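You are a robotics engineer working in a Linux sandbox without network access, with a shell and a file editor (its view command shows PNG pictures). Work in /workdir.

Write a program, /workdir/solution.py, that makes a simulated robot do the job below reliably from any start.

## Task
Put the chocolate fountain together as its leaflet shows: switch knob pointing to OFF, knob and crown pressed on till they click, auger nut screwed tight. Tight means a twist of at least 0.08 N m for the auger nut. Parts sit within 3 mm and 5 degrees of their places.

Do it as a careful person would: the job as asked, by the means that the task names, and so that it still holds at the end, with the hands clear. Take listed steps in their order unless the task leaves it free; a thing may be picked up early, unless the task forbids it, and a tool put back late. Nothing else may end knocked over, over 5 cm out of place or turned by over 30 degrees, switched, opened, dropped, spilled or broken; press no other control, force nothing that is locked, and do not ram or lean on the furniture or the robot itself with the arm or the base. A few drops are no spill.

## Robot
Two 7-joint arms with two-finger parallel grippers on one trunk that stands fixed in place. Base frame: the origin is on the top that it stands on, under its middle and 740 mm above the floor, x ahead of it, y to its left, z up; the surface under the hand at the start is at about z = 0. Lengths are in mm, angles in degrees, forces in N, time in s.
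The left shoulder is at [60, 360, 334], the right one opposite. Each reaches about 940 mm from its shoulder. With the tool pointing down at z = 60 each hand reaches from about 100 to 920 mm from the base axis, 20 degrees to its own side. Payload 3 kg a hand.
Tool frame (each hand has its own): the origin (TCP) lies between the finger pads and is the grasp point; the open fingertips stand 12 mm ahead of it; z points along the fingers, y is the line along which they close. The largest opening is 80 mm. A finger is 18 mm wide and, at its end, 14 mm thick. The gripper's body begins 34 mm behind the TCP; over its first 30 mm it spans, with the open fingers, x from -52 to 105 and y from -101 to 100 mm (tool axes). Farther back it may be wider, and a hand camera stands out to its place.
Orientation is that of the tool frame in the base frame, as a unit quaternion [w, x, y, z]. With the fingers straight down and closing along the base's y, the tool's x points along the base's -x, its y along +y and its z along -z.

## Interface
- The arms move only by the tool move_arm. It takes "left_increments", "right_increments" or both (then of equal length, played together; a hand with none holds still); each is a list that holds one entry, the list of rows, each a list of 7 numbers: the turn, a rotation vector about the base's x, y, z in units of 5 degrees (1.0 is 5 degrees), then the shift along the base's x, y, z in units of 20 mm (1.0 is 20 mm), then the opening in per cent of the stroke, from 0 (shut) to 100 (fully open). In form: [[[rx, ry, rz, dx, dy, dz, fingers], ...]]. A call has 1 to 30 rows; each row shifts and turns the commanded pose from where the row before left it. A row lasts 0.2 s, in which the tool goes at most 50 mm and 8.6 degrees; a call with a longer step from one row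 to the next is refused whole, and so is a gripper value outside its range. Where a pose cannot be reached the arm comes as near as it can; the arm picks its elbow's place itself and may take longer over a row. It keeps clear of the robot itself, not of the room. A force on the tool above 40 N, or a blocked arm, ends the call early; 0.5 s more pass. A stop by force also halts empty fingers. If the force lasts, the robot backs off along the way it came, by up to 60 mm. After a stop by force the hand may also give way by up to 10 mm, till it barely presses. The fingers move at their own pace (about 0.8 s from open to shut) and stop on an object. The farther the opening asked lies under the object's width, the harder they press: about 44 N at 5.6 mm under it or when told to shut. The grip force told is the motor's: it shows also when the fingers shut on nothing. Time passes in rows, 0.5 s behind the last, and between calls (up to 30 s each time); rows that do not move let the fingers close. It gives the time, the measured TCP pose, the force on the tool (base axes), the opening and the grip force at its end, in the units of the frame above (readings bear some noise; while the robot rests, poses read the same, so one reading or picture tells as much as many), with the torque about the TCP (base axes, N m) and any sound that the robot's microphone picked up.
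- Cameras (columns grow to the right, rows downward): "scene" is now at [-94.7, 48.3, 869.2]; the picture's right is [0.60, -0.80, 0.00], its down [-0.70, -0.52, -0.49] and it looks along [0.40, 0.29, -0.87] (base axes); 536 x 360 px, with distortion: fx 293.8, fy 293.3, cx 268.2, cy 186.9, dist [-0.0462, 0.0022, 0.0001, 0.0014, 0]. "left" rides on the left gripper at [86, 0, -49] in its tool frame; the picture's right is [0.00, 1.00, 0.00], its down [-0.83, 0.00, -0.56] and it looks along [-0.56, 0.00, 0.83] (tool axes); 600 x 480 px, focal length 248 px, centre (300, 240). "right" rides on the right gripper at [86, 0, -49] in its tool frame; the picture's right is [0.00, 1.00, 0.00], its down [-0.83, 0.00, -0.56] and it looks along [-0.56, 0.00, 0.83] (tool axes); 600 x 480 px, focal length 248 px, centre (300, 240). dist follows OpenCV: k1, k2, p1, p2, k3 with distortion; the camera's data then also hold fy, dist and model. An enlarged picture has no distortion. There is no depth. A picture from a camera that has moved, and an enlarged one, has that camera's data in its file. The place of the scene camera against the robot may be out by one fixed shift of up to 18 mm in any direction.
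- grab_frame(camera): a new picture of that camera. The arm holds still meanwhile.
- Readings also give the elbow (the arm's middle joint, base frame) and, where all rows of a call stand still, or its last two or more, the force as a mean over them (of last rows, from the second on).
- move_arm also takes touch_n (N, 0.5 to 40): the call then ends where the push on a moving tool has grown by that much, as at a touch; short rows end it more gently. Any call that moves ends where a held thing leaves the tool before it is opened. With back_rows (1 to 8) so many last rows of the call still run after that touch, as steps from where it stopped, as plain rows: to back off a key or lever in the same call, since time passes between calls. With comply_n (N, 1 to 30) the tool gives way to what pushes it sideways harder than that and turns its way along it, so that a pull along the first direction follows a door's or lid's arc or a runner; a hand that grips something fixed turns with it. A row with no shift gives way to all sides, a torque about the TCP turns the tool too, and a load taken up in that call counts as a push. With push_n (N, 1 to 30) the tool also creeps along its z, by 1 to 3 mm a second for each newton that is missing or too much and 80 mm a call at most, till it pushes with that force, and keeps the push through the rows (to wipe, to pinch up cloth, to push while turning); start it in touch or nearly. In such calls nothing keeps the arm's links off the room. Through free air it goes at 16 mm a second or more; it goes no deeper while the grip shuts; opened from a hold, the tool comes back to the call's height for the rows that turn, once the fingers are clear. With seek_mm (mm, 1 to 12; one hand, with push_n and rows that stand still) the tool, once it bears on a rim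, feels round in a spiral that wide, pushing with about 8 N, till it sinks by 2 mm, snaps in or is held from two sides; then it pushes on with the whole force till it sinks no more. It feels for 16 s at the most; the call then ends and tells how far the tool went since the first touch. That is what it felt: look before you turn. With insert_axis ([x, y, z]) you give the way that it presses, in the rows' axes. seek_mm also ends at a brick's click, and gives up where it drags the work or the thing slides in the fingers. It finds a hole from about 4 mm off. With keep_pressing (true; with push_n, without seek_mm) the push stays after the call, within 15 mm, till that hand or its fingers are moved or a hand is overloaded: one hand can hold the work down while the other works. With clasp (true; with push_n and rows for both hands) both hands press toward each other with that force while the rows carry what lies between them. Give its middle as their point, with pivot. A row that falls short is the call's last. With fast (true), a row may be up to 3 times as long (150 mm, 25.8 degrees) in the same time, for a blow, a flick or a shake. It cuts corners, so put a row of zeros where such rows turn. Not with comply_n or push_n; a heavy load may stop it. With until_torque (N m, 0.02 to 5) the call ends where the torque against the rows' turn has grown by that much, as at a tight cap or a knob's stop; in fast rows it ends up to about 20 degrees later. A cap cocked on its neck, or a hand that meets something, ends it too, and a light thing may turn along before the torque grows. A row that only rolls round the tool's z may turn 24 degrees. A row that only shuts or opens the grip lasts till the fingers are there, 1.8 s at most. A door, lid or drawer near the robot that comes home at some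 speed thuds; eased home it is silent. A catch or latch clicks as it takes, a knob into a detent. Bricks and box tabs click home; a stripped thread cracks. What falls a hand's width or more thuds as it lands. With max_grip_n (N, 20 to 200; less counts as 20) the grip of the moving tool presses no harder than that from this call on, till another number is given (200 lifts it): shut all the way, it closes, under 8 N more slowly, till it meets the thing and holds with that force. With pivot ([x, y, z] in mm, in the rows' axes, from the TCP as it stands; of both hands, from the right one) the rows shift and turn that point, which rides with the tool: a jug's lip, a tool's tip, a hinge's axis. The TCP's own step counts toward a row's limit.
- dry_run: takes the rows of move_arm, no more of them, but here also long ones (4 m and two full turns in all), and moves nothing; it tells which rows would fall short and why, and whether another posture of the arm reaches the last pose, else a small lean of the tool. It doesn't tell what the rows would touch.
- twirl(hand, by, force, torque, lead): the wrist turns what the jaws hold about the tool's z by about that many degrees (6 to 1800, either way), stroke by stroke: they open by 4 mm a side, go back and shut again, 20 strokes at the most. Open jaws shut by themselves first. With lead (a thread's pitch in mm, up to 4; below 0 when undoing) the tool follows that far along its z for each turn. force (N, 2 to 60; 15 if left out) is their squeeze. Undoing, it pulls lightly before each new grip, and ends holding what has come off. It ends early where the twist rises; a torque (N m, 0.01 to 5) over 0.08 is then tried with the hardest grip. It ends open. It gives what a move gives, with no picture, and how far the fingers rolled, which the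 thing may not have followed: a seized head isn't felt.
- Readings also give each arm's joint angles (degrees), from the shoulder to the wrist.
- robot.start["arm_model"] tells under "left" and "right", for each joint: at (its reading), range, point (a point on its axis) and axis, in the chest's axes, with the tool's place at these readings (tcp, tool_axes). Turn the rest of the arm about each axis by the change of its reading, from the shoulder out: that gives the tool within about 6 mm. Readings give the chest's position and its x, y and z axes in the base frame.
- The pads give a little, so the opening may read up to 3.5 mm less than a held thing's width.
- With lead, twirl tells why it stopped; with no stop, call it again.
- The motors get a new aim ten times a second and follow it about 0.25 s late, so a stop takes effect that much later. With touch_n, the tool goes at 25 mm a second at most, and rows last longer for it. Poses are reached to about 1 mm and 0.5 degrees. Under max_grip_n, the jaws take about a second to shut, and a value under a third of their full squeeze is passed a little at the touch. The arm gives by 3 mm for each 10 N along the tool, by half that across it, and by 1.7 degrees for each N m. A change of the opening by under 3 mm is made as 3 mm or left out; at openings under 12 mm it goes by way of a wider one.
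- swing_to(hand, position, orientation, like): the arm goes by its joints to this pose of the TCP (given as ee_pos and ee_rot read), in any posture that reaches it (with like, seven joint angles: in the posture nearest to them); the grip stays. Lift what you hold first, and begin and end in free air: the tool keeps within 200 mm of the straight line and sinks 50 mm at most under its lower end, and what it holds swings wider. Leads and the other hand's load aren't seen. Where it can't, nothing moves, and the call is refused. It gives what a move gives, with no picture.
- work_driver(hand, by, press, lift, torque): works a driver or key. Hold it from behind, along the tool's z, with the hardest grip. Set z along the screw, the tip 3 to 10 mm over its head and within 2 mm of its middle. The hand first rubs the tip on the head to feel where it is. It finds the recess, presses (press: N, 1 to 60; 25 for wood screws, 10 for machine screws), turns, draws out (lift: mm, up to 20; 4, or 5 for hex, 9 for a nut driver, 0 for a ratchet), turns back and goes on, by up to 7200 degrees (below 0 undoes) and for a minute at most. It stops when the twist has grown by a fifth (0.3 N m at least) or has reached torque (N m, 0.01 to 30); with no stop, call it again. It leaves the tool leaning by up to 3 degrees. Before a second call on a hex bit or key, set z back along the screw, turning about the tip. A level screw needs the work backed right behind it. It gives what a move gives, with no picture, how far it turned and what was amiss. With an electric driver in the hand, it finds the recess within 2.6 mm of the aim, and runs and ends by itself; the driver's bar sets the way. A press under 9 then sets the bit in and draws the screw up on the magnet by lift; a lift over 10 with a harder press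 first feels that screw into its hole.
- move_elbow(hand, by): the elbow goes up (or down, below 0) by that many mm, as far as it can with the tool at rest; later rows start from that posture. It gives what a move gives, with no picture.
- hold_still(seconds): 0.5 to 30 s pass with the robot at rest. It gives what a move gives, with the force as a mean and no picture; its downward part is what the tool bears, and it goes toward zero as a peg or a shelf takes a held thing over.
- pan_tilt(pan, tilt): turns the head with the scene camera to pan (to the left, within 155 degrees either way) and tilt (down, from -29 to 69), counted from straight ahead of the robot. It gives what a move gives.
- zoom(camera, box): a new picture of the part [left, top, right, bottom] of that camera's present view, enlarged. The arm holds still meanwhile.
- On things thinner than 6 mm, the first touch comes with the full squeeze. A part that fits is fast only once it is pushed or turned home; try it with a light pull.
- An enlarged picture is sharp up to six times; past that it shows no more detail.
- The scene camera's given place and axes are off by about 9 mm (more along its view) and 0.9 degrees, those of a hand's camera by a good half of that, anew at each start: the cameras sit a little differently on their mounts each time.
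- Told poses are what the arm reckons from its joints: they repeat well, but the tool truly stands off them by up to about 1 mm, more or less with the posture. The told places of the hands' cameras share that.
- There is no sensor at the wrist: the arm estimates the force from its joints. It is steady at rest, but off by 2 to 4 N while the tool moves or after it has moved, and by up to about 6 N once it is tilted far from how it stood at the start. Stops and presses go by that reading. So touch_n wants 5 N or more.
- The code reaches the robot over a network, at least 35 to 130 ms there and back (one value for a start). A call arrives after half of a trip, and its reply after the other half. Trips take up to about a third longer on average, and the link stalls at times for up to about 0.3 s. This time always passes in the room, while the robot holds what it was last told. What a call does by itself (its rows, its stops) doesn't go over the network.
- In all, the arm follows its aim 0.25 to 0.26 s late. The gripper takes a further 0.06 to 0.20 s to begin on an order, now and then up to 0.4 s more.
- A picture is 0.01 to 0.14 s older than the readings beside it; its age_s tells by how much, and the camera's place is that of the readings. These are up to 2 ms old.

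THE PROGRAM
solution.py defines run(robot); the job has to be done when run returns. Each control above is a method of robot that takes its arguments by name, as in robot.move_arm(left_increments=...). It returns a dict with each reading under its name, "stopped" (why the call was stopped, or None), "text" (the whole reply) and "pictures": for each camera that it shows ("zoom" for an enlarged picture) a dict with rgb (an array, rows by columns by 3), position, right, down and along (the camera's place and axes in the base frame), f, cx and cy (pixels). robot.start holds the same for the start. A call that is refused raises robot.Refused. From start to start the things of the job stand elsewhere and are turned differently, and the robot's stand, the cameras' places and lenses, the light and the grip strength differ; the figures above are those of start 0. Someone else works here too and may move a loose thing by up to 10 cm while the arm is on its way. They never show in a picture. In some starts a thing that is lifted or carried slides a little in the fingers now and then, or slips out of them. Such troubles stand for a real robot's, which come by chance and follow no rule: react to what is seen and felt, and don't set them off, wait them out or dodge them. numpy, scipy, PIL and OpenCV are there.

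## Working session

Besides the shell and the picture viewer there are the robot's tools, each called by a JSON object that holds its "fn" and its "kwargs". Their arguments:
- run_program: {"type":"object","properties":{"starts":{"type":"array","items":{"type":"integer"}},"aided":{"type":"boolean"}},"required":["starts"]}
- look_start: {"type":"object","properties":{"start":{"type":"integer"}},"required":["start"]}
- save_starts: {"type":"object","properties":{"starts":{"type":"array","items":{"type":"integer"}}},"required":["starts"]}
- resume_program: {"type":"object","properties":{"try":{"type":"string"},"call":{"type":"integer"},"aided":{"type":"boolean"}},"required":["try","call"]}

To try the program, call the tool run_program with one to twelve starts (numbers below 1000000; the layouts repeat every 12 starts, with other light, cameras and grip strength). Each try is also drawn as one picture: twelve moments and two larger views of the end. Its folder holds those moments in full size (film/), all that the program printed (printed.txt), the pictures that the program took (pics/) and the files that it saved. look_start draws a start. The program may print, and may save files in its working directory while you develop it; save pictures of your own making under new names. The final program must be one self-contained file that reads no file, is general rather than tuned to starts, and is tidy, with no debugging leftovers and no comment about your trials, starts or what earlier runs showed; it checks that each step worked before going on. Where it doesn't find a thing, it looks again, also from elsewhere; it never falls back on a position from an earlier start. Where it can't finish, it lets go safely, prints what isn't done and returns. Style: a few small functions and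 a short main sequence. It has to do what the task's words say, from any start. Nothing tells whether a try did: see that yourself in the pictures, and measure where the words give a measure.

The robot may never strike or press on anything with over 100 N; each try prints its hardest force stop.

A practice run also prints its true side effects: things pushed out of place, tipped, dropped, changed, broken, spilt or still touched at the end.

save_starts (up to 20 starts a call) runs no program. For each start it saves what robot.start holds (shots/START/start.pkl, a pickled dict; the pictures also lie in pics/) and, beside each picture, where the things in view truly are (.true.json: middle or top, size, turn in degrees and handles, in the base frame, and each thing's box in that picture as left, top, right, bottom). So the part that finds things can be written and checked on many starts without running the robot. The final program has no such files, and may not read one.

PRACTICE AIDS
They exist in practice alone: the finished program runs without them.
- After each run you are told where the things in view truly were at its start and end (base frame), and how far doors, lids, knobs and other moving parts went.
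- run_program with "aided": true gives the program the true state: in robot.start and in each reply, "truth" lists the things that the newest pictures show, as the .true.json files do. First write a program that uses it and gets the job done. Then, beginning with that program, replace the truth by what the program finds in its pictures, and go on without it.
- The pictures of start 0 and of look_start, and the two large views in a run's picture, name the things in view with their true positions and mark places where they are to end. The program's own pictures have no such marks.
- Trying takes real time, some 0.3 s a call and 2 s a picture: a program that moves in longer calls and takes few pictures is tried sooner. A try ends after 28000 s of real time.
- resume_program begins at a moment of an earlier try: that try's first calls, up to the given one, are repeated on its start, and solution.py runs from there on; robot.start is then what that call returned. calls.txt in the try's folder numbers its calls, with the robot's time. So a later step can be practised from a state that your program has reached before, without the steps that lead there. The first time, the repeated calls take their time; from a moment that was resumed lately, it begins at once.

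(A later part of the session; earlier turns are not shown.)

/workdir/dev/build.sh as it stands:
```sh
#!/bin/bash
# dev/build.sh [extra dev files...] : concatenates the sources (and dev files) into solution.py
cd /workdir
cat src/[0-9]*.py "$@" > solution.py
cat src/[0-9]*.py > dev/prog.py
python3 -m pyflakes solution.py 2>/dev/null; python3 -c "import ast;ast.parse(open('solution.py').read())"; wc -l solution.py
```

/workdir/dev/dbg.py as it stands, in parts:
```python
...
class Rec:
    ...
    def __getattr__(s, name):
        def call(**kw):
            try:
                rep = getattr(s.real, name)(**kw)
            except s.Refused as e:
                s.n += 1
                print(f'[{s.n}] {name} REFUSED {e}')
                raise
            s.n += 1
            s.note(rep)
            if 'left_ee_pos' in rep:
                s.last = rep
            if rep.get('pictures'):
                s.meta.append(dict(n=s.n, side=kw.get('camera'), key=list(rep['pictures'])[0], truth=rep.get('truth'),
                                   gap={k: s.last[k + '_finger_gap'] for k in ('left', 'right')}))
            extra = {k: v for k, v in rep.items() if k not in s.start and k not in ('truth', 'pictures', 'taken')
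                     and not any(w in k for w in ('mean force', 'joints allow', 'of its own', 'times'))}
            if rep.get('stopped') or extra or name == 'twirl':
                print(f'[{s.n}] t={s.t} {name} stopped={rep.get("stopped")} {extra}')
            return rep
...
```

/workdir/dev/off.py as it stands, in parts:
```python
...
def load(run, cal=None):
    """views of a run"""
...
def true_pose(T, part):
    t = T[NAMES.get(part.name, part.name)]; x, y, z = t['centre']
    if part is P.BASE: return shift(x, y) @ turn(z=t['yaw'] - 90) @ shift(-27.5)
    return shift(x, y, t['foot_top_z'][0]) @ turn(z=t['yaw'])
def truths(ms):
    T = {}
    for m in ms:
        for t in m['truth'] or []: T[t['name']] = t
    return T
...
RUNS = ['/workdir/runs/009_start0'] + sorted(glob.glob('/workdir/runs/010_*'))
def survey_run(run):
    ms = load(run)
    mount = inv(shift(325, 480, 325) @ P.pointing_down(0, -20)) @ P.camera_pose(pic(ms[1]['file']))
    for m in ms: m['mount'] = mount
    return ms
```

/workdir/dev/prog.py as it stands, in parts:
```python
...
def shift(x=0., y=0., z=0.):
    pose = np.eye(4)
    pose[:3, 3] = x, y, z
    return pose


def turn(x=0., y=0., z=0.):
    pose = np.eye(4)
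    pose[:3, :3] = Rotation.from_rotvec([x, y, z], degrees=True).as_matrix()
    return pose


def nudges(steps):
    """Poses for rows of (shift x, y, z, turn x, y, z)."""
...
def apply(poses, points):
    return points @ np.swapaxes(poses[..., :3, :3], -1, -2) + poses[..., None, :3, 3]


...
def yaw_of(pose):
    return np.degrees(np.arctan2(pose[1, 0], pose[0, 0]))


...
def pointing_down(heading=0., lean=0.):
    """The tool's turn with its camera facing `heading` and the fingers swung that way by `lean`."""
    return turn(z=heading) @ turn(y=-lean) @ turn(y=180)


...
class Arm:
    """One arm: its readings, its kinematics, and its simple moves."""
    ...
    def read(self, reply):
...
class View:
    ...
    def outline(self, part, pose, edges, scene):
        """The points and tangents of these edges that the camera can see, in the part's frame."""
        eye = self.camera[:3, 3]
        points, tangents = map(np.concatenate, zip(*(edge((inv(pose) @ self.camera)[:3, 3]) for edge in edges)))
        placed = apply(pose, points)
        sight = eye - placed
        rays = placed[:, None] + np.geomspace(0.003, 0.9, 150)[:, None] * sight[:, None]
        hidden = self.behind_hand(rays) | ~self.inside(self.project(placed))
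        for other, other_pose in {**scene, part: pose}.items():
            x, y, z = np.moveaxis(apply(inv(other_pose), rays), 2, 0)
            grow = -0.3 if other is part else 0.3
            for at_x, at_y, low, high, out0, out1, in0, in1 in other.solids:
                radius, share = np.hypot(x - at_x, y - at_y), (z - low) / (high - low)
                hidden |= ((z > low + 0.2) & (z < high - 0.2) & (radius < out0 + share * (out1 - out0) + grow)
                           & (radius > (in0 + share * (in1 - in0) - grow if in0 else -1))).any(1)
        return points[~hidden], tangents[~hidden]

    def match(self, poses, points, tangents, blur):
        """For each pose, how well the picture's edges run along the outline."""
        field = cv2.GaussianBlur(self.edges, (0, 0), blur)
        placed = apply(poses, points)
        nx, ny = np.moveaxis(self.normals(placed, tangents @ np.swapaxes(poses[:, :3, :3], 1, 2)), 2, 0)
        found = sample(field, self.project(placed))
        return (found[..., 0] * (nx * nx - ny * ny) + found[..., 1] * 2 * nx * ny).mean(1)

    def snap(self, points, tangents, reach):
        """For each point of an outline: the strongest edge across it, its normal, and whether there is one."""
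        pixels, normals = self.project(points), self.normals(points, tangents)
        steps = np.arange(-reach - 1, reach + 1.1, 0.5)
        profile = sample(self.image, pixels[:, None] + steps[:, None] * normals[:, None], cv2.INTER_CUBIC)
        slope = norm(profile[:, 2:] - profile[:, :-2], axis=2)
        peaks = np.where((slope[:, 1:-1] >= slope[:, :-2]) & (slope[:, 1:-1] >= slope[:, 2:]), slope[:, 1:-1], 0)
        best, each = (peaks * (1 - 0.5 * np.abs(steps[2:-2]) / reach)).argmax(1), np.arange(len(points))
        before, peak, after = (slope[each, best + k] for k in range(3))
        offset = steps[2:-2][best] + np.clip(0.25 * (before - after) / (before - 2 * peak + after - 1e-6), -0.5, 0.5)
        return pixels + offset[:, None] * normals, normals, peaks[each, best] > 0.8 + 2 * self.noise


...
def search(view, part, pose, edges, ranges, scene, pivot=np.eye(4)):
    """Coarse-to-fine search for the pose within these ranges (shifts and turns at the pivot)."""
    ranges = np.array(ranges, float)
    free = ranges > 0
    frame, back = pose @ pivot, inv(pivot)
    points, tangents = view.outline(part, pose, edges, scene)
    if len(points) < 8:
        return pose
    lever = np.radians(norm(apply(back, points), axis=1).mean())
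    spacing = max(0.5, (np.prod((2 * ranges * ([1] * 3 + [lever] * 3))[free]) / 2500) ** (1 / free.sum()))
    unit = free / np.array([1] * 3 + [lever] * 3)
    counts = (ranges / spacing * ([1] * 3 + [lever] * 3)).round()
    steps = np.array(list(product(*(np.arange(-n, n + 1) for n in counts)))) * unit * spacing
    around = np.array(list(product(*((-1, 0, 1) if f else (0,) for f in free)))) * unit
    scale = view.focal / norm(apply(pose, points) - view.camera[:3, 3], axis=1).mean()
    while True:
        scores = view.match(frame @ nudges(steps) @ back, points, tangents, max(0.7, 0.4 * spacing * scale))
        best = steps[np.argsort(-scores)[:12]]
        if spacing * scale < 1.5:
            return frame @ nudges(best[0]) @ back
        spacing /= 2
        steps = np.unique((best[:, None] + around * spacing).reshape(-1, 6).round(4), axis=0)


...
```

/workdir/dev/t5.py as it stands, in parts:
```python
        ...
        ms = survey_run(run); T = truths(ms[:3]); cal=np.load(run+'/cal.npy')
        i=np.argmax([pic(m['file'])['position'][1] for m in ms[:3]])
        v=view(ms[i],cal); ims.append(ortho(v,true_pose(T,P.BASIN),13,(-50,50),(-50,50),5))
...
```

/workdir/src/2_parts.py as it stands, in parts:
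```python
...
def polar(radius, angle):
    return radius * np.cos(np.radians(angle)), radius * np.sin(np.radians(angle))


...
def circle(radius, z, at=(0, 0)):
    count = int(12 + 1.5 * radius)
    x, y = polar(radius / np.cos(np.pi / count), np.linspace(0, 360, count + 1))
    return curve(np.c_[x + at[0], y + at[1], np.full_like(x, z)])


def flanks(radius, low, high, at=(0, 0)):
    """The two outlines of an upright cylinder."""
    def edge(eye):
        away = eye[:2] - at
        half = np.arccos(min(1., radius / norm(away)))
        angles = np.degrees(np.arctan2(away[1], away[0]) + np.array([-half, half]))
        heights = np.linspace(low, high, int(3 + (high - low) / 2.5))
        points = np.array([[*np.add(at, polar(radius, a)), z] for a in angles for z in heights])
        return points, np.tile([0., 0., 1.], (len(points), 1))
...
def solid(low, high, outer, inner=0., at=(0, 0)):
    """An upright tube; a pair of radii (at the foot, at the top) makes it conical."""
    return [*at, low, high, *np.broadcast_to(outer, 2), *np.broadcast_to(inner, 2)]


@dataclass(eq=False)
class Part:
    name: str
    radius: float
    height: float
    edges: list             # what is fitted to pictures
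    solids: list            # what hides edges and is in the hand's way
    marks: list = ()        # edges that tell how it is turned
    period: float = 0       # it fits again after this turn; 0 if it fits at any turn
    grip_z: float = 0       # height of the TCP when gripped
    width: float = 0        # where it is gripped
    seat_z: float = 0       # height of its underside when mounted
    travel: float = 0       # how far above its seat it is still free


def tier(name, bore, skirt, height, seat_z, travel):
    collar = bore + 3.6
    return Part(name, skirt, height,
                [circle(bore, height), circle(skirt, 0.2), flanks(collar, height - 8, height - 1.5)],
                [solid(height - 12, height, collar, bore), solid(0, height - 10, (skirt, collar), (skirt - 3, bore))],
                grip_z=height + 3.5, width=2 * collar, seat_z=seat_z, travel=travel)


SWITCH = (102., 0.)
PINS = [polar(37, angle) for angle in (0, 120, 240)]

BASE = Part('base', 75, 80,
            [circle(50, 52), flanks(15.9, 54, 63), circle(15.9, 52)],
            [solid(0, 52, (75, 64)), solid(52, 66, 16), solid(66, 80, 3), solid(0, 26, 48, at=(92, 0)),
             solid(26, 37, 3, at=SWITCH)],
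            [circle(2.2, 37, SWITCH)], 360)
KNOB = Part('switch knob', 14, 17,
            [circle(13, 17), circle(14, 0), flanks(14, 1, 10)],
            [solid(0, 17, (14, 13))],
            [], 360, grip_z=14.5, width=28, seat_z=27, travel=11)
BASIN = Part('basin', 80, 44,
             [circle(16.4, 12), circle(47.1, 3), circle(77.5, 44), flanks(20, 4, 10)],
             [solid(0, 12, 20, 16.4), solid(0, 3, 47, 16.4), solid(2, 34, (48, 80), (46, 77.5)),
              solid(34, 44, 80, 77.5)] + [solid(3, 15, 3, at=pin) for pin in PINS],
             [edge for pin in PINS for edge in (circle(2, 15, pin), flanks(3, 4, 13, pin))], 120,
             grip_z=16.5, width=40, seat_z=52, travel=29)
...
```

View /workdir/v/m.png

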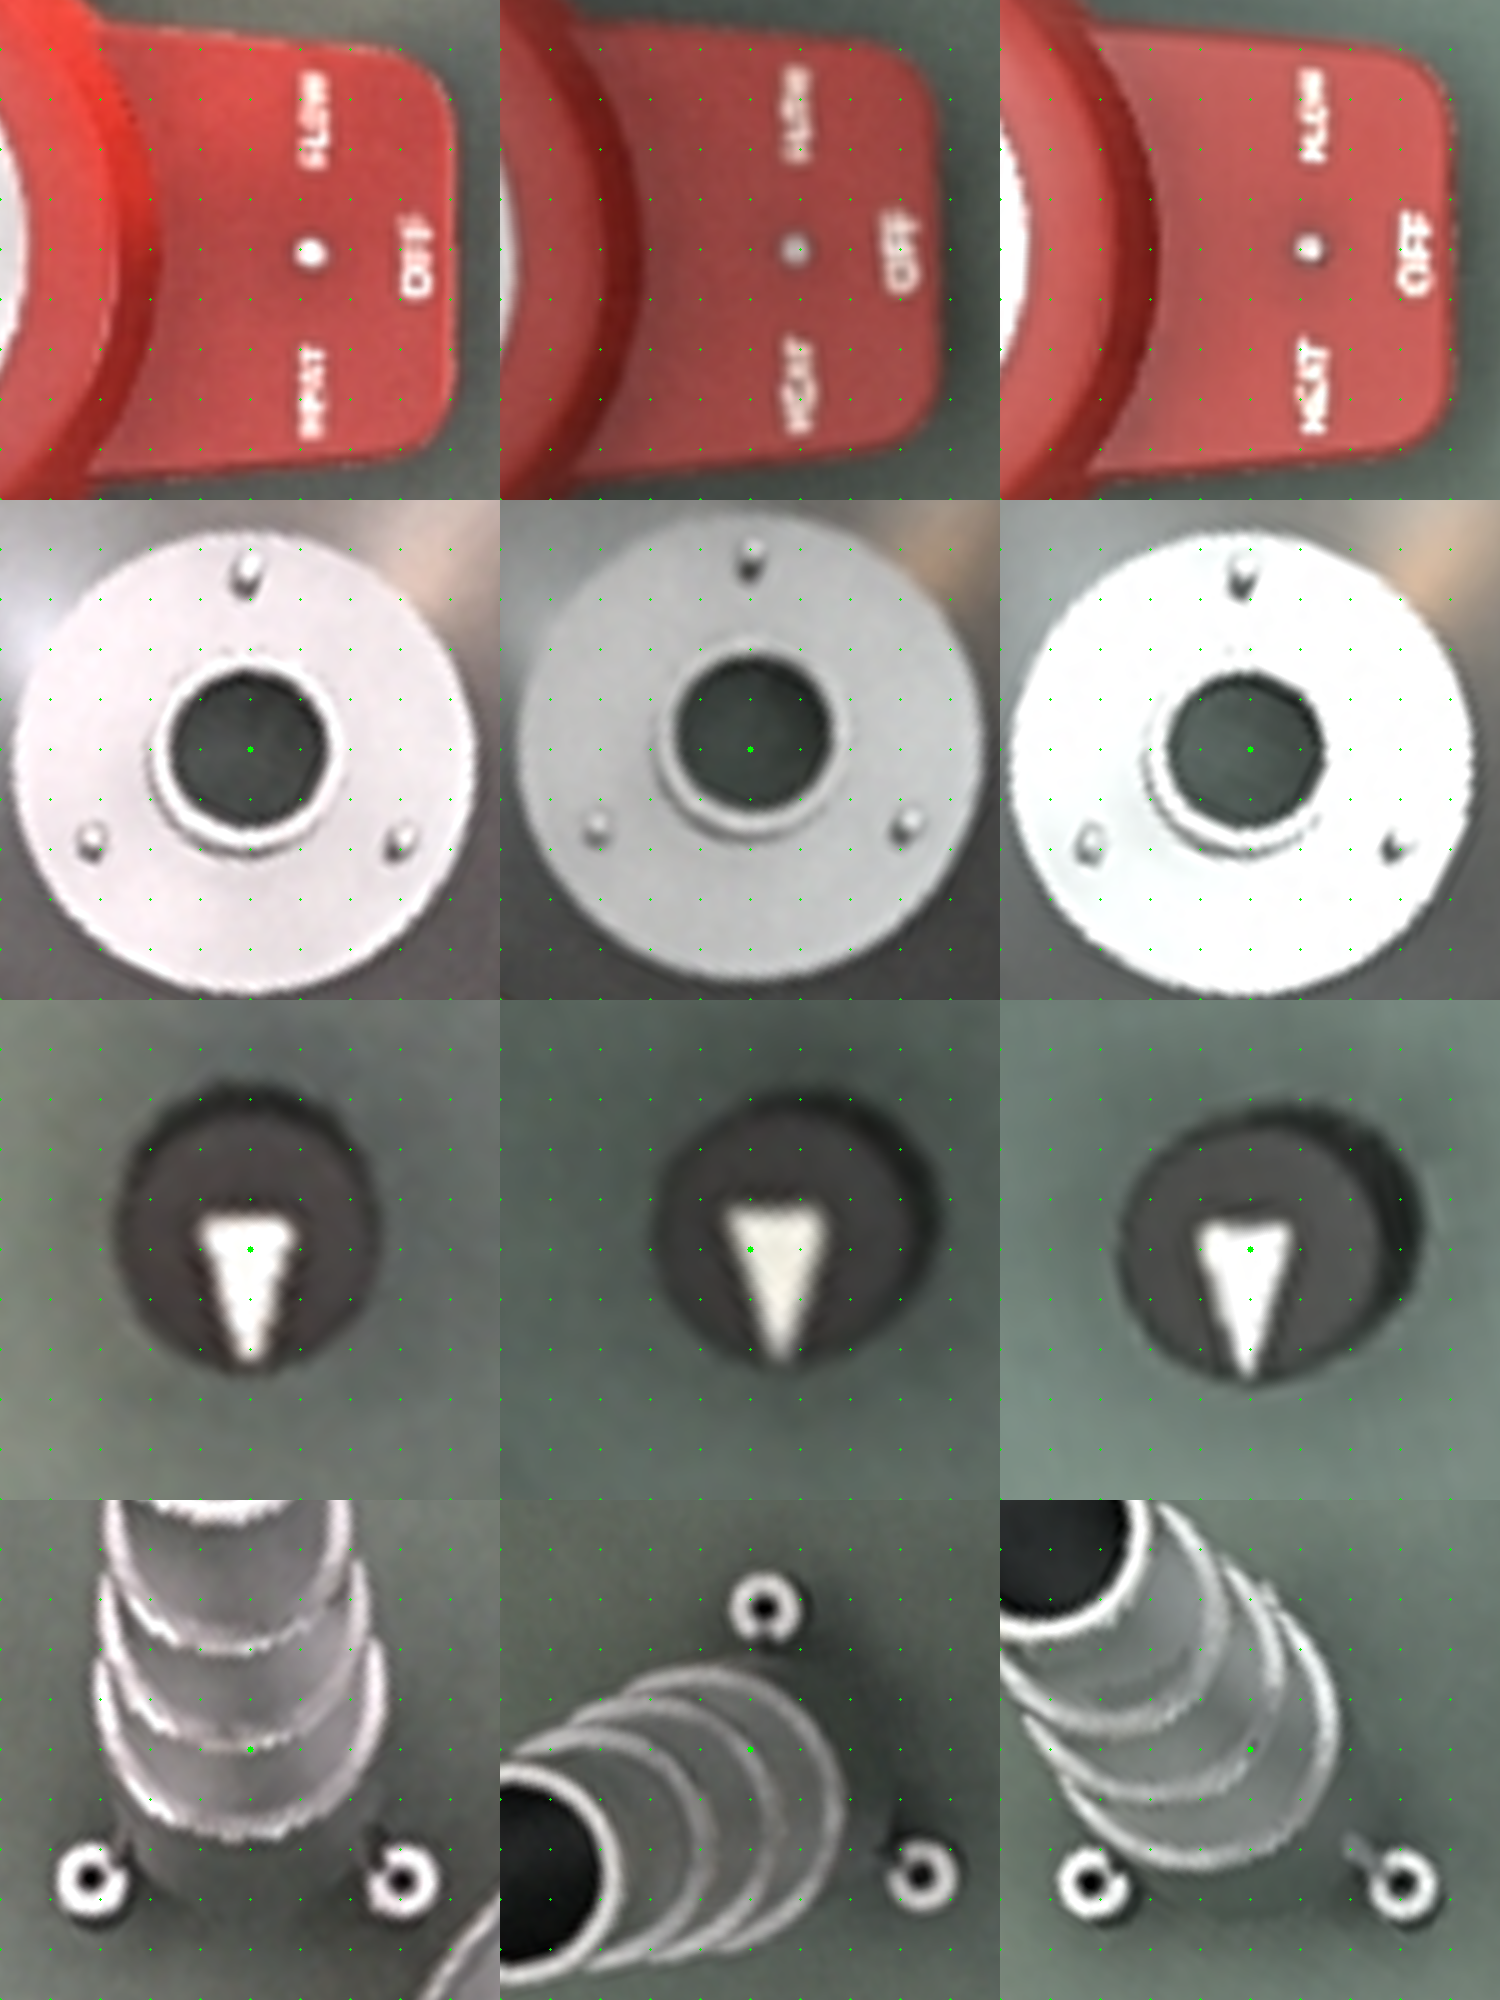

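```bash
cd /workdir && python3 - <<'E'
s=open('src/2_parts.py').read()
i=s.index('@dataclass')
s=s[:i]+'''@dataclass(eq=False)
class Part:
    name: str
    radius: float
    height: float
    edges: list             # what is fitted to pictures
    solids: list            # what hides edges and is in the hand's way
    skin: tuple = ()        # radius and height of a ring on it, and its tint there against the table's
    rough: list = ()        # further edges that show from afar
    marks: list = ()        # edges that tell how it is turned
    period: float = 0       # it fits again after this turn; 0 if it fits at any turn
    grip_z: float = 0       # height of the TCP when it is gripped
    width: float = 0        # its width there
    onto: 'Part' = None     # what it is fed onto
    seat: tuple = ()        # its place in the base's frame
    travel: float = 0       # how far above its seat it is still free


def tier(name, bore, skirt, height, seat_z):
    collar = bore + 3.6
    return Part(name, skirt, height,
                [circle(bore, height), circle(skirt, 0.2), flanks(collar, height - 8, height - 1.5)],
                [solid(height - 12, height, collar, bore), solid(0, height - 10, (skirt, collar), (skirt - 3, bore))],
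                (0.77 * skirt, 7, -0.45, 0.39, 0.26), grip_z=height + 3.5, width=2 * collar,
                onto=TOWER, seat=(0, 0, seat_z), travel=201 - seat_z)


PINS = [polar(37, angle) for angle in (60, 180, 300)]

BASE = Part('base', 75, 80,
            [circle(50, 52), flanks(15.9, 54, 63), circle(15.9, 52)],
            [solid(0, 52, (75, 64)), solid(52, 66, 16), solid(66, 80, 3), solid(0, 26, 44, at=(88, 0))],
            (58, 50, -0.07, 0.88, 0.42),
            marks=[line((75, side * 44, 26), (115, side * 41, 26)) for side in (-1, 1)]
            + [line((130, -25, 26), (130, 25, 26))], period=360, seat=(0, 0, 0))
SHAFT = Part('switch shaft', 3, 11, [circle(2.2, 11), flanks(3, 3, 9.5)], [solid(0, 11, (3, 2.2))], seat=(102, 0, 26))
KNOB = Part('switch knob', 14, 17,
            [circle(13, 17), circle(14, 0), flanks(14, 1, 10)], [solid(0, 17, (14, 13))],
            (10, 17, -0.5, 0.08, -0.02),
            marks=[line((-3, side * 4.5, 17), (12, 0, 17), 16) for side in (-1, 1)]
            + [line((-3, -4, 17), (-3, 4, 17))], period=360,
            grip_z=17, width=28, onto=SHAFT, seat=(102, 0, 27), travel=11)
BASIN = Part('basin', 80, 44,
             [circle(16.4, 12), circle(47.1, 3), flanks(20, 4, 10)],
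             [solid(0, 12, 20, 16.4), solid(0, 3, 47, 16.4), solid(2, 34, (48, 80), (46, 77.5)),
              solid(34, 44, 80, 77.5)] + [solid(3, 15, 3, at=pin) for pin in PINS],
             rough=[circle(78, 44)],
             marks=[edge for pin in PINS for edge in (circle(2, 15, pin), flanks(3, 4, 13, pin))], period=120,
             grip_z=16.5, width=40, onto=BASE, seat=(0, 0, 52), travel=29)
STAND = Part('drying stand', 28, 24, [circle(27, 12), circle(28, 0)], [solid(0, 12, 28), solid(12, 24, 3)],
             (22, 12, 0.19, 0.29, 0.42))
AUGER = Part('auger', 12, 134,
             [flanks(5, 107, 124), circle(2, 134), flanks(2.8, 126, 132), flanks(9, 1, 14), circle(9, 0)],
             [solid(0, 16, 9), solid(18, 104, 11), solid(16, 125, 5), solid(125, 134, (3, 2))],
             period=90, grip_z=121, width=10, onto=BASIN, seat=(0, 0, 66), travel=15)
TOWER = Part('tower', 43.5, 130,
             [circle(13.5, 130), flanks(16, 104, 128), flanks(19.5, 80, 100), flanks(23, 56, 76),
              flanks(26.5, 24, 52)],
             [solid(102, 130, 16, 13.5), solid(78, 102, 19.5, 13.5), solid(54, 78, 23, 13.5),
              solid(20, 54, 26.5, 13.5)] + [solid(0, 13, 6.5, 3.5, pin) for pin in PINS],
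             rough=[circle(16, 130), circle(19, 102), circle(22.5, 78), circle(26, 54)],
             marks=[edge for pin in PINS for edge in (circle(3.5, 13, pin), circle(6.3, 13, pin))], period=120,
             grip_z=118, width=32, onto=BASIN, seat=(0, 0, 55), travel=146)
LARGE = tier('large tier', 23.4, 60, 26, 95)
MEDIUM = tier('medium tier', 19.9, 49, 25, 120)
SMALL = tier('small tier', 16.4, 38, 24, 145)
CROWN = Part('crown', 20.5, 18,
             [circle(17.5, 18), circle(5.7, 14), flanks(20.5, 11, 17), circle(20, 0)],
             [solid(0, 18, 20.3, 17.5), solid(8, 11, 18, 13.5), solid(8, 14, 8.7, 5.7)],
             (19, 18, -0.35, 0.25, 0.13), grip_z=17, width=41, onto=TOWER, seat=(0, 0, 177), travel=24)
NUT = Part('auger nut', 12, 24,
           [circle(11, 24), flanks(11.8, 14, 22), flanks(8, 1, 10), circle(8, 0)],
           [solid(0, 12, 8), solid(12, 24, (12, 11))],
           (6, 24, 0.67, 0.12, 0.08), grip_z=25, width=24, onto=AUGER, seat=(0, 0, 191), travel=10)
STEPS = [KNOB, BASIN, AUGER, TOWER, LARGE, MEDIUM, SMALL, CROWN, NUT]
'''
open('src/2_parts.py','w').write(s)
E
cat > src/4_vision.py <<'E'


# ---------------------------------------------------------------- seeing

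def camera_pose(picture):
    pose = shift(*picture['position'])
    pose[:3, :3] = Rotation.from_matrix(np.c_[picture['right'], picture['down'], picture['along']]).as_matrix()
    return pose


def sample(image, pixels, how=cv2.INTER_LINEAR):
    pixels = pixels.astype(np.float32)
    return np.concatenate([cv2.remap(image, block[..., 0], block[..., 1], how)
                           for block in np.array_split(pixels, len(pixels) // 30000 + 1)])


class View:
    """A picture of a hand camera, with the hand's pose and the picture's edges and tints."""

    def __init__(self, arm, picture):
        self.told = camera_pose(picture)
        self.camera, self.tool, self.gap = self.told @ arm.correction, self.told @ inv(arm.mount), arm.gap
        self.focal, self.centre = picture['f'], np.array([picture['cx'], picture['cy']]) - 0.5
        self.image = cv2.GaussianBlur(np.sqrt(picture['rgb'].astype(np.float32) * 255), (0, 0), 0.8)
        dx, dy = (cv2.Sobel(self.image, -1, *order) / 8 for order in ((1, 0), (0, 1)))
        power = (dx * dx + dy * dy).sum(2)
        self.noise = np.sqrt(np.median(power))
        doubled = np.dstack([(dx * dx - dy * dy).sum(2), 2 * (dx * dy).sum(2)])
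        self.edges = doubled / (power + (1 + 3 * self.noise) ** 2)[..., None]      # direction, at twice its angle
        tints = np.log(self.image + 1) @ np.float32([[2 / 3, 2, 1], [2 / 3, -2, 1], [2 / 3, 0, -2]])
        self.tints = tints - np.median(tints[:len(tints) // 2], (0, 1))            # lighter, redder, yellower

    def project(self, points):
        local = apply(inv(self.camera), points)
        return self.centre + self.focal * local[..., :2] / np.maximum(local[..., 2:], 1)

    def scale(self, points):
        """Pixels to the mm at these points."""
        return self.focal / norm(points - self.camera[:3, 3], axis=1).mean()

    def normals(self, points, tangents):
        along = self.project(points + 0.1 * tangents) - self.project(points)
        return along[..., ::-1] * [1, -1] / (norm(along, axis=-1, keepdims=True) + 1e-9)

    def inside(self, pixels):
        return np.all((pixels > 4) & (pixels < np.array(self.image.shape[1::-1]) - 5), -1)

    def behind_hand(self, rays):
        x, y, z = np.moveaxis(apply(inv(self.tool), rays), -1, 0)
        x, y = np.abs(x), np.abs(y) - self.gap / 2
        return ((x < 11) & (y > -1) & (y < 16) & (z < 13.5) | (x < 13) & (y > 3) & (y < 29) & (z < -5)
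                | (x < 25) & (z < -32)).any(-1)

    def outline(self, part, pose, edges, scene):
        """The points and tangents of these edges that the camera can see, in the part's frame."""
        eye = self.camera[:3, 3]
        points, tangents = map(np.concatenate, zip(*(edge((inv(pose) @ self.camera)[:3, 3]) for edge in edges)))
        placed = apply(pose, points)
        rays = placed[:, None] + np.geomspace(0.003, 0.9, 150)[:, None] * (eye - placed)[:, None]
        hidden = self.behind_hand(rays) | ~self.inside(self.project(placed))
        for other, other_pose in {**scene, part: pose}.items():
            x, y, z = np.moveaxis(apply(inv(other_pose), rays), 2, 0)
            grow = -0.3 if other is part else 0.3
            for at_x, at_y, low, high, out0, out1, in0, in1 in other.solids:
                radius, share = np.hypot(x - at_x, y - at_y), (z - low) / (high - low)
                hidden |= ((z > low + 0.2) & (z < high - 0.2) & (radius < out0 + share * (out1 - out0) + grow)
                           & (radius > (in0 + share * (in1 - in0) - grow if in0 else -1))).any(1)
        return points[~hidden], tangents[~hidden]

    def match(self, poses, points, tangents, blur):
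        """For each pose, how well the picture's edges run along the outline."""
        field = cv2.GaussianBlur(self.edges, (0, 0), blur)
        placed = apply(poses, points)
        nx, ny = np.moveaxis(self.normals(placed, tangents @ np.swapaxes(poses[:, :3, :3], 1, 2)), 2, 0)
        found = sample(field, self.project(placed))
        return (found[..., 0] * (nx * nx - ny * ny) + found[..., 1] * 2 * nx * ny).mean(1)

    def off_tint(self, spots, radius, z, *tint):
        """For each spot, how far the colours on a ring around it are from this tint."""
        pixels = self.project(spots[:, None] + np.c_[*polar(radius, np.arange(0, 360, 30)), np.full(12, z)])
        return np.where(self.inside(pixels), norm((sample(self.tints, pixels) - tint) * [0.35, 1.2, 1.2], axis=2), 1)

    def snap(self, points, tangents, reach):
        """For each point of an outline: the strongest edge across it, its normal, and whether there is one."""
        pixels, normals = self.project(points), self.normals(points, tangents)
        steps = np.arange(-reach - 1, reach + 1.1, 0.5)
        profile = sample(self.image, pixels[:, None] + steps[:, None] * normals[:, None], cv2.INTER_CUBIC)
        slope = norm(profile[:, 2:] - profile[:, :-2], axis=2)
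        peaks = np.where((slope[:, 1:-1] >= slope[:, :-2]) & (slope[:, 1:-1] >= slope[:, 2:]), slope[:, 1:-1], 0)
        best, each = (peaks * (1 - 0.5 * np.abs(steps[2:-2]) / reach)).argmax(1), np.arange(len(points))
        before, peak, after = (slope[each, best + k] for k in range(3))
        offset = steps[2:-2][best] + np.clip(0.25 * (before - after) / (before - 2 * peak + after - 1e-6), -0.5, 0.5)
        return pixels + offset[:, None] * normals, normals, peaks[each, best] > 0.8 + 2 * self.noise


def look(arm, part=None, pose=None, margin=0.):
    """Take a picture: the whole view, or enlarged to the part's edges with a margin in mm."""
    if part is None:
        return View(arm, arm.robot.grab_frame(camera=arm.side)['pictures'][arm.side])
    lens = arm.robot.start['pictures'][arm.side]
    size = np.array(lens['rgb'].shape[1::-1]) / 2
    relative = inv(arm.pose @ arm.mount @ arm.correction) @ pose
    local = apply(relative, np.concatenate([edge(inv(relative)[:3, 3])[0] for edge in [*part.edges, *part.marks]]))
    local[:, 2] = np.maximum(local[:, 2], 10)
    low, high = ((size + lens['f'] * (local[:, :2] + side * margin) / local[:, 2:]).clip(0, 2 * size)
                 for side in (-1, 1))
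    low, high = low.min(0), high.max(0)
    half = size * np.clip(((high - low) / size).max() / 2, 1 / 6, 1)
    middle = np.clip((low + high) / 2, half, 2 * size - half)
    box = np.r_[middle - half, middle + half].round().astype(int).tolist()
    return View(arm, arm.robot.zoom(camera=arm.side, box=box)['pictures']['zoom'])


def search(view, part, pose, edges, ranges, scene, pivot=np.eye(4)):
    """Coarse-to-fine search for the pose within these ranges (shifts and turns at the pivot)."""
    frame, back, free = pose @ pivot, inv(pivot), np.array(ranges) > 0
    points, tangents = view.outline(part, pose, edges, scene)
    if len(points) < 8:
        return pose
    lever = np.repeat([1, np.radians(norm(apply(back, points), axis=1).mean())], 3)
    scale = view.scale(apply(pose, points))
    spacing = max(1 / scale, (np.prod((2 * lever * ranges)[free]) / 2500) ** (1 / free.sum()))
    steps = np.array(list(product(*(np.arange(-n, n + 1) for n in (lever * ranges / spacing).round())))) * spacing
    around = np.array(list(product(*((-1, 0, 1) if f else (0,) for f in free))))
    while True:
        scores = view.match(frame @ nudges(steps / lever) @ back, points, tangents, max(0.7, 0.4 * spacing * scale))
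        best = steps[np.argsort(-scores)[:12]]
        if spacing * scale < 1.5:
            return frame @ nudges(best[0] / lever) @ back
        spacing /= 2
        steps = np.unique((best[:, None] + around * spacing).reshape(-1, 6).round(4), axis=0)


def adjust(view, part, pose, edges, leeway, scene, pivot=np.eye(4)):
    """Least-squares fit of a pose to the picture's edges; also tells what share of the outline lies on them.

    The leeway tells how far each shift and turn at the pivot may plausibly go.
    """
    def moved(values):
        return pose @ pivot @ nudges(values * leeway) @ inv(pivot)

    def misfits(values):
        return np.where(seen, ((view.project(apply(moved(values), points)) - pixels) * normals).sum(1) / unit, 9)

    values = np.zeros(6)
    for reach in (4, 2.5):
        now = moved(values)
        points, tangents = view.outline(part, now, edges, scene)
        if len(points) < 8:
            return pose, 0.
        unit = max(1, 0.2 * view.scale(apply(now, points)))
        pixels, normals, seen = view.snap(apply(now, points), tangents @ now[:3, :3].T, reach * unit)
        values = least_squares(lambda v: np.r_[misfits(v), v], values, loss='cauchy', f_scale=reach / 3).x
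    return moved(values), np.mean(np.abs(misfits(values)) < 1.5)


def fit(view, part, pose, ranges, leeway, scene, pivot=np.eye(4)):
    """Where the part is in this view, within these ranges of `pose`, and how it is turned."""
    pose = search(view, part, pose, part.edges, ranges, scene, pivot)
    pose, share = adjust(view, part, pose, part.edges, leeway, scene, pivot)
    if part.marks:
        for _ in range(2):
            pose = search(view, part, pose, part.marks, [0, 0, 0, 0, 0, 180], scene)
        pose, share = adjust(view, part, pose, [*part.edges, *part.marks], [*leeway[:5], 3], scene, pivot)
    return pose, share


def scan(views, part, spots):
    """How much each spot looks like the part standing there, in each view."""
    scores = np.zeros((len(views), len(spots)))
    for view, score in zip(views, scores):
        eye = view.camera[:3, 3]
        penalty = np.median(view.off_tint(spots, *part.skin), 1) if part.skin else np.zeros(len(spots))
        likely = penalty < 0.3
        if likely.any():
            away = (eye - spots[likely])[:, :2]
            poses = nudges(np.c_[spots[likely], 0 * away, np.degrees(np.arctan2(away[:, 1], away[:, 0]))])
            typical = shift(eye[0] + 60, eye[1] + 60, spots[0, 2]) @ turn(z=225)
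            points, tangents = view.outline(part, typical, [*part.edges, *part.rough], {})
            some = np.linspace(0, len(points) - 1, 70).round().astype(int)
            score[likely] = view.match(poses, points[some], tangents[some], 1.2) - penalty[likely]
    return scores
E
cat > src/5_job.py <<'E'


# ---------------------------------------------------------------- the workplace

PARKING = {'left': shift(-120, 800, 400) @ pointing_down(112), 'right': shift(400, -260, 400) @ pointing_down(0)}
LOOKOUTS = [shift(325, y, 325) @ pointing_down(0, -20) for y in (270, 480, 720)]
SPOTS = np.array(list(product(np.arange(-20, 490, 4.), np.arange(50, 1000, 4.), [0.])))


class Cell:
    """The robot, where the parts are known to be, and which of them are mounted."""

    def __init__(self, robot):
        self.robot, self.rng = robot, np.random.default_rng(0)
        self.left, self.right = Arm(robot, 'left'), Arm(robot, 'right')
        self.where, self.mounted, self.views = {}, [BASE], []

    def free(self, radius, but=None):
        """Which SPOTS have this much room between the known parts."""
        rims = [norm(SPOTS[:, :2] - apply(pose, np.array([[x, y, 0]]))[:, :2], axis=1) - outer
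                for part, pose in self.where.items() if part is not but for x, y, _, _, outer, *_ in part.solids]
        return np.min(rims, 0) > radius if rims else np.ones(len(SPOTS), bool)


def locate(cell, part, z=0.):
    """Find a part in the survey pictures; None if none of them shows it."""
    spots = SPOTS[cell.free(0.6 * part.radius)] + [0, 0, z]
    scores = scan(cell.views, part, spots)
    merit = [0.3, 0.7] @ np.sort(scores, 0)[-2:]
    best = merit.argmax()
    pose, share = fit(cell.views[scores[:, best].argmax()], part, shift(*spots[best]), [4, 4, 0, 0, 0, 0],
                      [2, 2, 0, 0, 0, 0], cell.where)
    cell.debug = merit[best], merit[norm(spots - spots[best], axis=1) > 20].max(), share
    return pose if merit[best] > 0.25 else None
E
dev/build.sh; python3 - <<'E'
s=open('/workdir/dev/off.py').read()
s=s.replace("    return shift(x, y, t['foot_top_z'][0]) @ turn(z=t['yaw'])","    return shift(x, y, t['foot_top_z'][0]) @ turn(z=t['yaw'] - 90) @ shift(9.25 * (part is P.TOWER))")
open('/workdir/dev/off.py','w').write(s)
s=open('/workdir/dev/dbg.py').read()
s=s.replace("    return shift(x, y, t['foot_top_z'][0]) @ turn(z=t['yaw'])","    return shift(x, y, t['foot_top_z'][0]) @ turn(z=t['yaw'] - 90) @ shift(9.25 * (part is TOWER))")
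open('/workdir/dev/dbg.py','w').write(s)
E
cat > dev/t3.py <<'E'
from off import *
for run in RUNS:
    ms = survey_run(run); T = truths(ms[:3]); cal=np.load(run+'/cal.npy') if sys.argv[1]=='1' else np.eye(4)
    cell=P.Cell.__new__(P.Cell); cell.where={}; cell.views=[view(m,cal) for m in ms[:3]]
    line=run[-7:]+' '
    t=time.time()
    for part in [P.BASE,P.BASIN,P.LARGE,P.MEDIUM,P.SMALL,P.TOWER,P.STAND,P.CROWN,P.NUT,P.KNOB]:
        tp=true_pose(T,part)
        p=P.locate(cell,part)
        if p is None: line+=f'{part.name[:5]} NONE {cell.debug} '; continue
        cell.where[part]=p
        dy=(P.yaw_of(p)-P.yaw_of(tp)+part.period/2)%part.period-part.period/2 if part.period else 0
        line+=f'|{part.name[:3]} {norm(p[:2,3]-tp[:2,3]):3.0f} {dy:3.0f} {100*cell.debug[0]:2.0f}/{100*cell.debug[1]:2.0f}'
    print(line, round(time.time()-t))
E
cd dev && (python3 t3.py 0 > /tmp/a.txt & python3 t3.py 1; wait; cat /tmp/a.txt)
```

```text
649 solution.py
_start0 |bas   2   0 72/ 1|bas   2  -0 71/35|lar   1   0 67/ 6|med   0   0 62/ 0|sma   1   0 59/ 0|tow   1  -0 50/32|dry   2   0 58/ 0|cro   1   0 50/ 0|aug   1   0 79/18|swi   0  -1 42/29 9
start13 |bas   4   0 80/ 4|bas   3   1 74/36|lar   5   0 66/ 4|med   5   0 65/ 0|sma   5   0 60/ 0|tow   3   2 61/31|dry   3   0 64/ 0|cro   4   0 54/ 1|aug   4   0 74/19|swi   6   1 54/ 8 8
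start14 |bas   1   0 76/ 0|bas   0   0 77/34|lar   1   0 65/10|med   0   0 54/ 0|sma   1   0 57/ 0|tow   2  -1 51/34|dry   1   0 53/ 0|cro   0   0 51/ 0|aug   0   0 76/18|swi   0   2 55/15 9
start15 |bas   1  -0 70/ 5|bas   2   1 68/31|lar   1   0 62/ 7|med   2   0 60/ 0|sma   3   0 57/ 0|tow   3  -1 49/24|dry   2   0 50/ 0|cro   4   0 50/ 7|aug   1   0 71/19|swi   4  -3 53/20 9
start16 |bas   3   1 78/ 2|bas   3  -3 76/35|lar   4   0 68/ 6|med   4   0 69/ 0|sma   4   0 61/ 0|tow   2   0 62/35|dry   3   0 60/ 0|cro   5   0 51/ 2|aug   2   0 71/18|swi   5  -6 56/16 8
start17 |bas   1  -0 73/ 8|bas   1   1 78/37|lar   1   0 71/10|med   1   0 68/ 0|sma   1   0 62/ 0|tow   1   0 51/31|dry   2   0 57/ 0|cro   1   0 58/ 0|aug   2   0 71/23|swi   1  -1 54/22 8
start18 |bas   2   1 70/ 7|bas   1  -0 78/38|lar   1   0 70/13|med   3   0 67/ 1|sma   2   0 65/ 0|tow   2   0 62/38|dry   2   0 64/ 0|cro   2   0 48/ 8|aug   1   0 68/20|swi   1   2 62/22 8
start19 |bas   1  -0 71/ 0|bas   1   1 78/36|lar   0   0 67/ 6|med   0   0 70/ 0|sma   0   0 66/ 0|tow   2   1 51/36|dry   1   0 62/ 0|cro   1   0 52/ 0|aug   1   0 78/20|swi   0  -2 61/10 8
start20 |bas   2  -0 70/ 6|bas   3  -0 74/37|lar   3   0 68/12|med   2   0 67/ 0|sma   2   0 61/ 0|tow   2  -1 58/30|dry   2   0 53/ 0|cro   6   0 47/13|aug   2   0 66/17|swi   1  -4 53/18 8
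start21 |bas   2  -0 83/ 5|bas   1   1 78/36|lar   1   0 71/ 5|med   1   0 68/ 1|sma   1   0 65/ 0|tow   1   1 52/37|dry   1   0 61/ 0|cro   2   0 52/ 0|aug   1   0 75/26|swi   1  -0 61/26 9
start22 |bas   1  -0 76/ 5|bas   1   0 75/34|lar   1   0 65/ 8|med   1   0 66/ 0|sma   2   0 61/ 0|tow   1   1 52/30|dry   1   0 53/ 0|cro   2   0 53/17|aug   1   0 76/24|swi   2  -3 50/26 8
start23 |bas   1  -0 73/ 2|bas   0  -8 75/36|lar   1   0 65/ 3|med   1   0 65/ 0|sma   1   0 63/ 0|tow   1   0 50/24|dry   1   0 59/ 0|cro   1   0 52/13|aug   1   0 77/20|swi   1  -6 57/34 8
_start0 |bas   8  -1 72/ 5|bas  10   0 73/34|lar   6   0 66/ 3|med   8   0 60/ 0|sma   7   0 60/ 0|tow   9  -0 51/32|dry   9   0 53/ 0|cro   8   0 43/ 0|aug  10   0 72/17|swi   7   1 47/31 9
start13 |bas   8   1 84/ 4|bas   8   1 75/37|lar   9   0 69/ 5|med   9   0 64/ 0|sma   9   0 56/ 0|tow   8   3 59/31|dry   9   0 62/ 0|cro  10   0 50/ 1|aug   9   0 76/19|swi  10   1 58/ 7 7
start14 |bas   2   0 73/ 0|bas   2   0 76/33|lar   2   0 62/12|med   4   0 52/ 0|sma   2   0 65/ 0|tow   3  -1 55/35|dry   4   0 55/ 0|cro   3   0 55/ 0|aug   4   0 76/17|swi   3   0 55/15 7
start15 |bas  10  -1 61/ 4|bas   8   1 71/31|lar  10   0 61/ 9|med   9   0 60/ 0|sma  11   0 56/ 0|tow   4  -0 52/23|dry   8   0 52/ 0|cro  11   0 49/ 8|aug   7   0 67/19|swi   8  -1 53/19 8
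start16 |bas   3   1 81/ 4|bas   5  -2 75/35|lar   4   0 63/ 7|med   2   0 64/ 0|sma   2   0 64/ 0|tow   4   0 58/33|dry   4   0 60/ 0|cro   2   0 52/15|aug   2   0 71/24|swi   4  -2 55/19 7
start17 |bas   6   0 77/ 6|bas   6   1 72/36|lar   7   0 67/ 5|med   8   0 64/ 0|sma   7   0 65/ 0|tow   7   0 52/31|dry   8   0 56/ 3|cro   6   0 52/ 2|aug  10   0 72/23|swi   8   1 54/23 8
start18 |bas   1   1 75/ 6|bas   0  -1 79/39|lar   1   0 73/10|med   1   0 69/ 0|sma   1   0 66/ 0|tow   4   0 63/38|dry   2   0 64/ 0|cro   0   0 57/11|aug   0   0 68/21|swi   1  -3 64/23 8
start19 |bas   9   1 74/ 4|bas  10   1 75/35|lar  10   0 73/ 8|med   9   0 64/ 0|sma   9   0 65/ 0|tow   7  -0 51/37|dry   9   0 58/ 0|cro  10   0 55/ 0|aug   9   0 72/20|swi  10  -2 56/ 8 8
start20 |bas   9  -1 72/ 4|bas   5  -0 73/37|lar   6   0 66/ 9|med  13   0 63/ 0|sma   8   0 58/ 0|tow   7  -0 58/29|dry   7   0 50/ 0|cro  10   0 48/ 0|aug   7   0 66/21|swi   8  -3 50/19 9
start21 |bas   3   1 67/ 5|bas   4 -35 63/47|lar  22   0 53/36|med  11   0 48/16|sma  15   0 48/ 9|tow   7   1 44/37|dry   4   0 60/18|cro  14   0 38/ 1|aug   7   0 60/22|swi   5  -1 48/25 9
start22 |bas   2  -0 77/ 0|bas   4   1 70/33|lar   2   0 61/ 3|med   0   0 58/ 0|sma   2   0 59/ 0|tow   5   2 51/28|dry   2   0 56/ 3|cro   3   0 50/18|aug   6   0 63/25|swi   2   1 52/27 9
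start23 |bas   2   1 73/ 4|bas   2   1 72/36|lar   4   0 67/ 9|med   3   0 61/ 0|sma   4   0 60/ 0|tow   1   1 48/23|dry   2   0 60/ 0|cro   4   0 49/14|aug   3   0 76/24|swi   2   2 54/34 8
```

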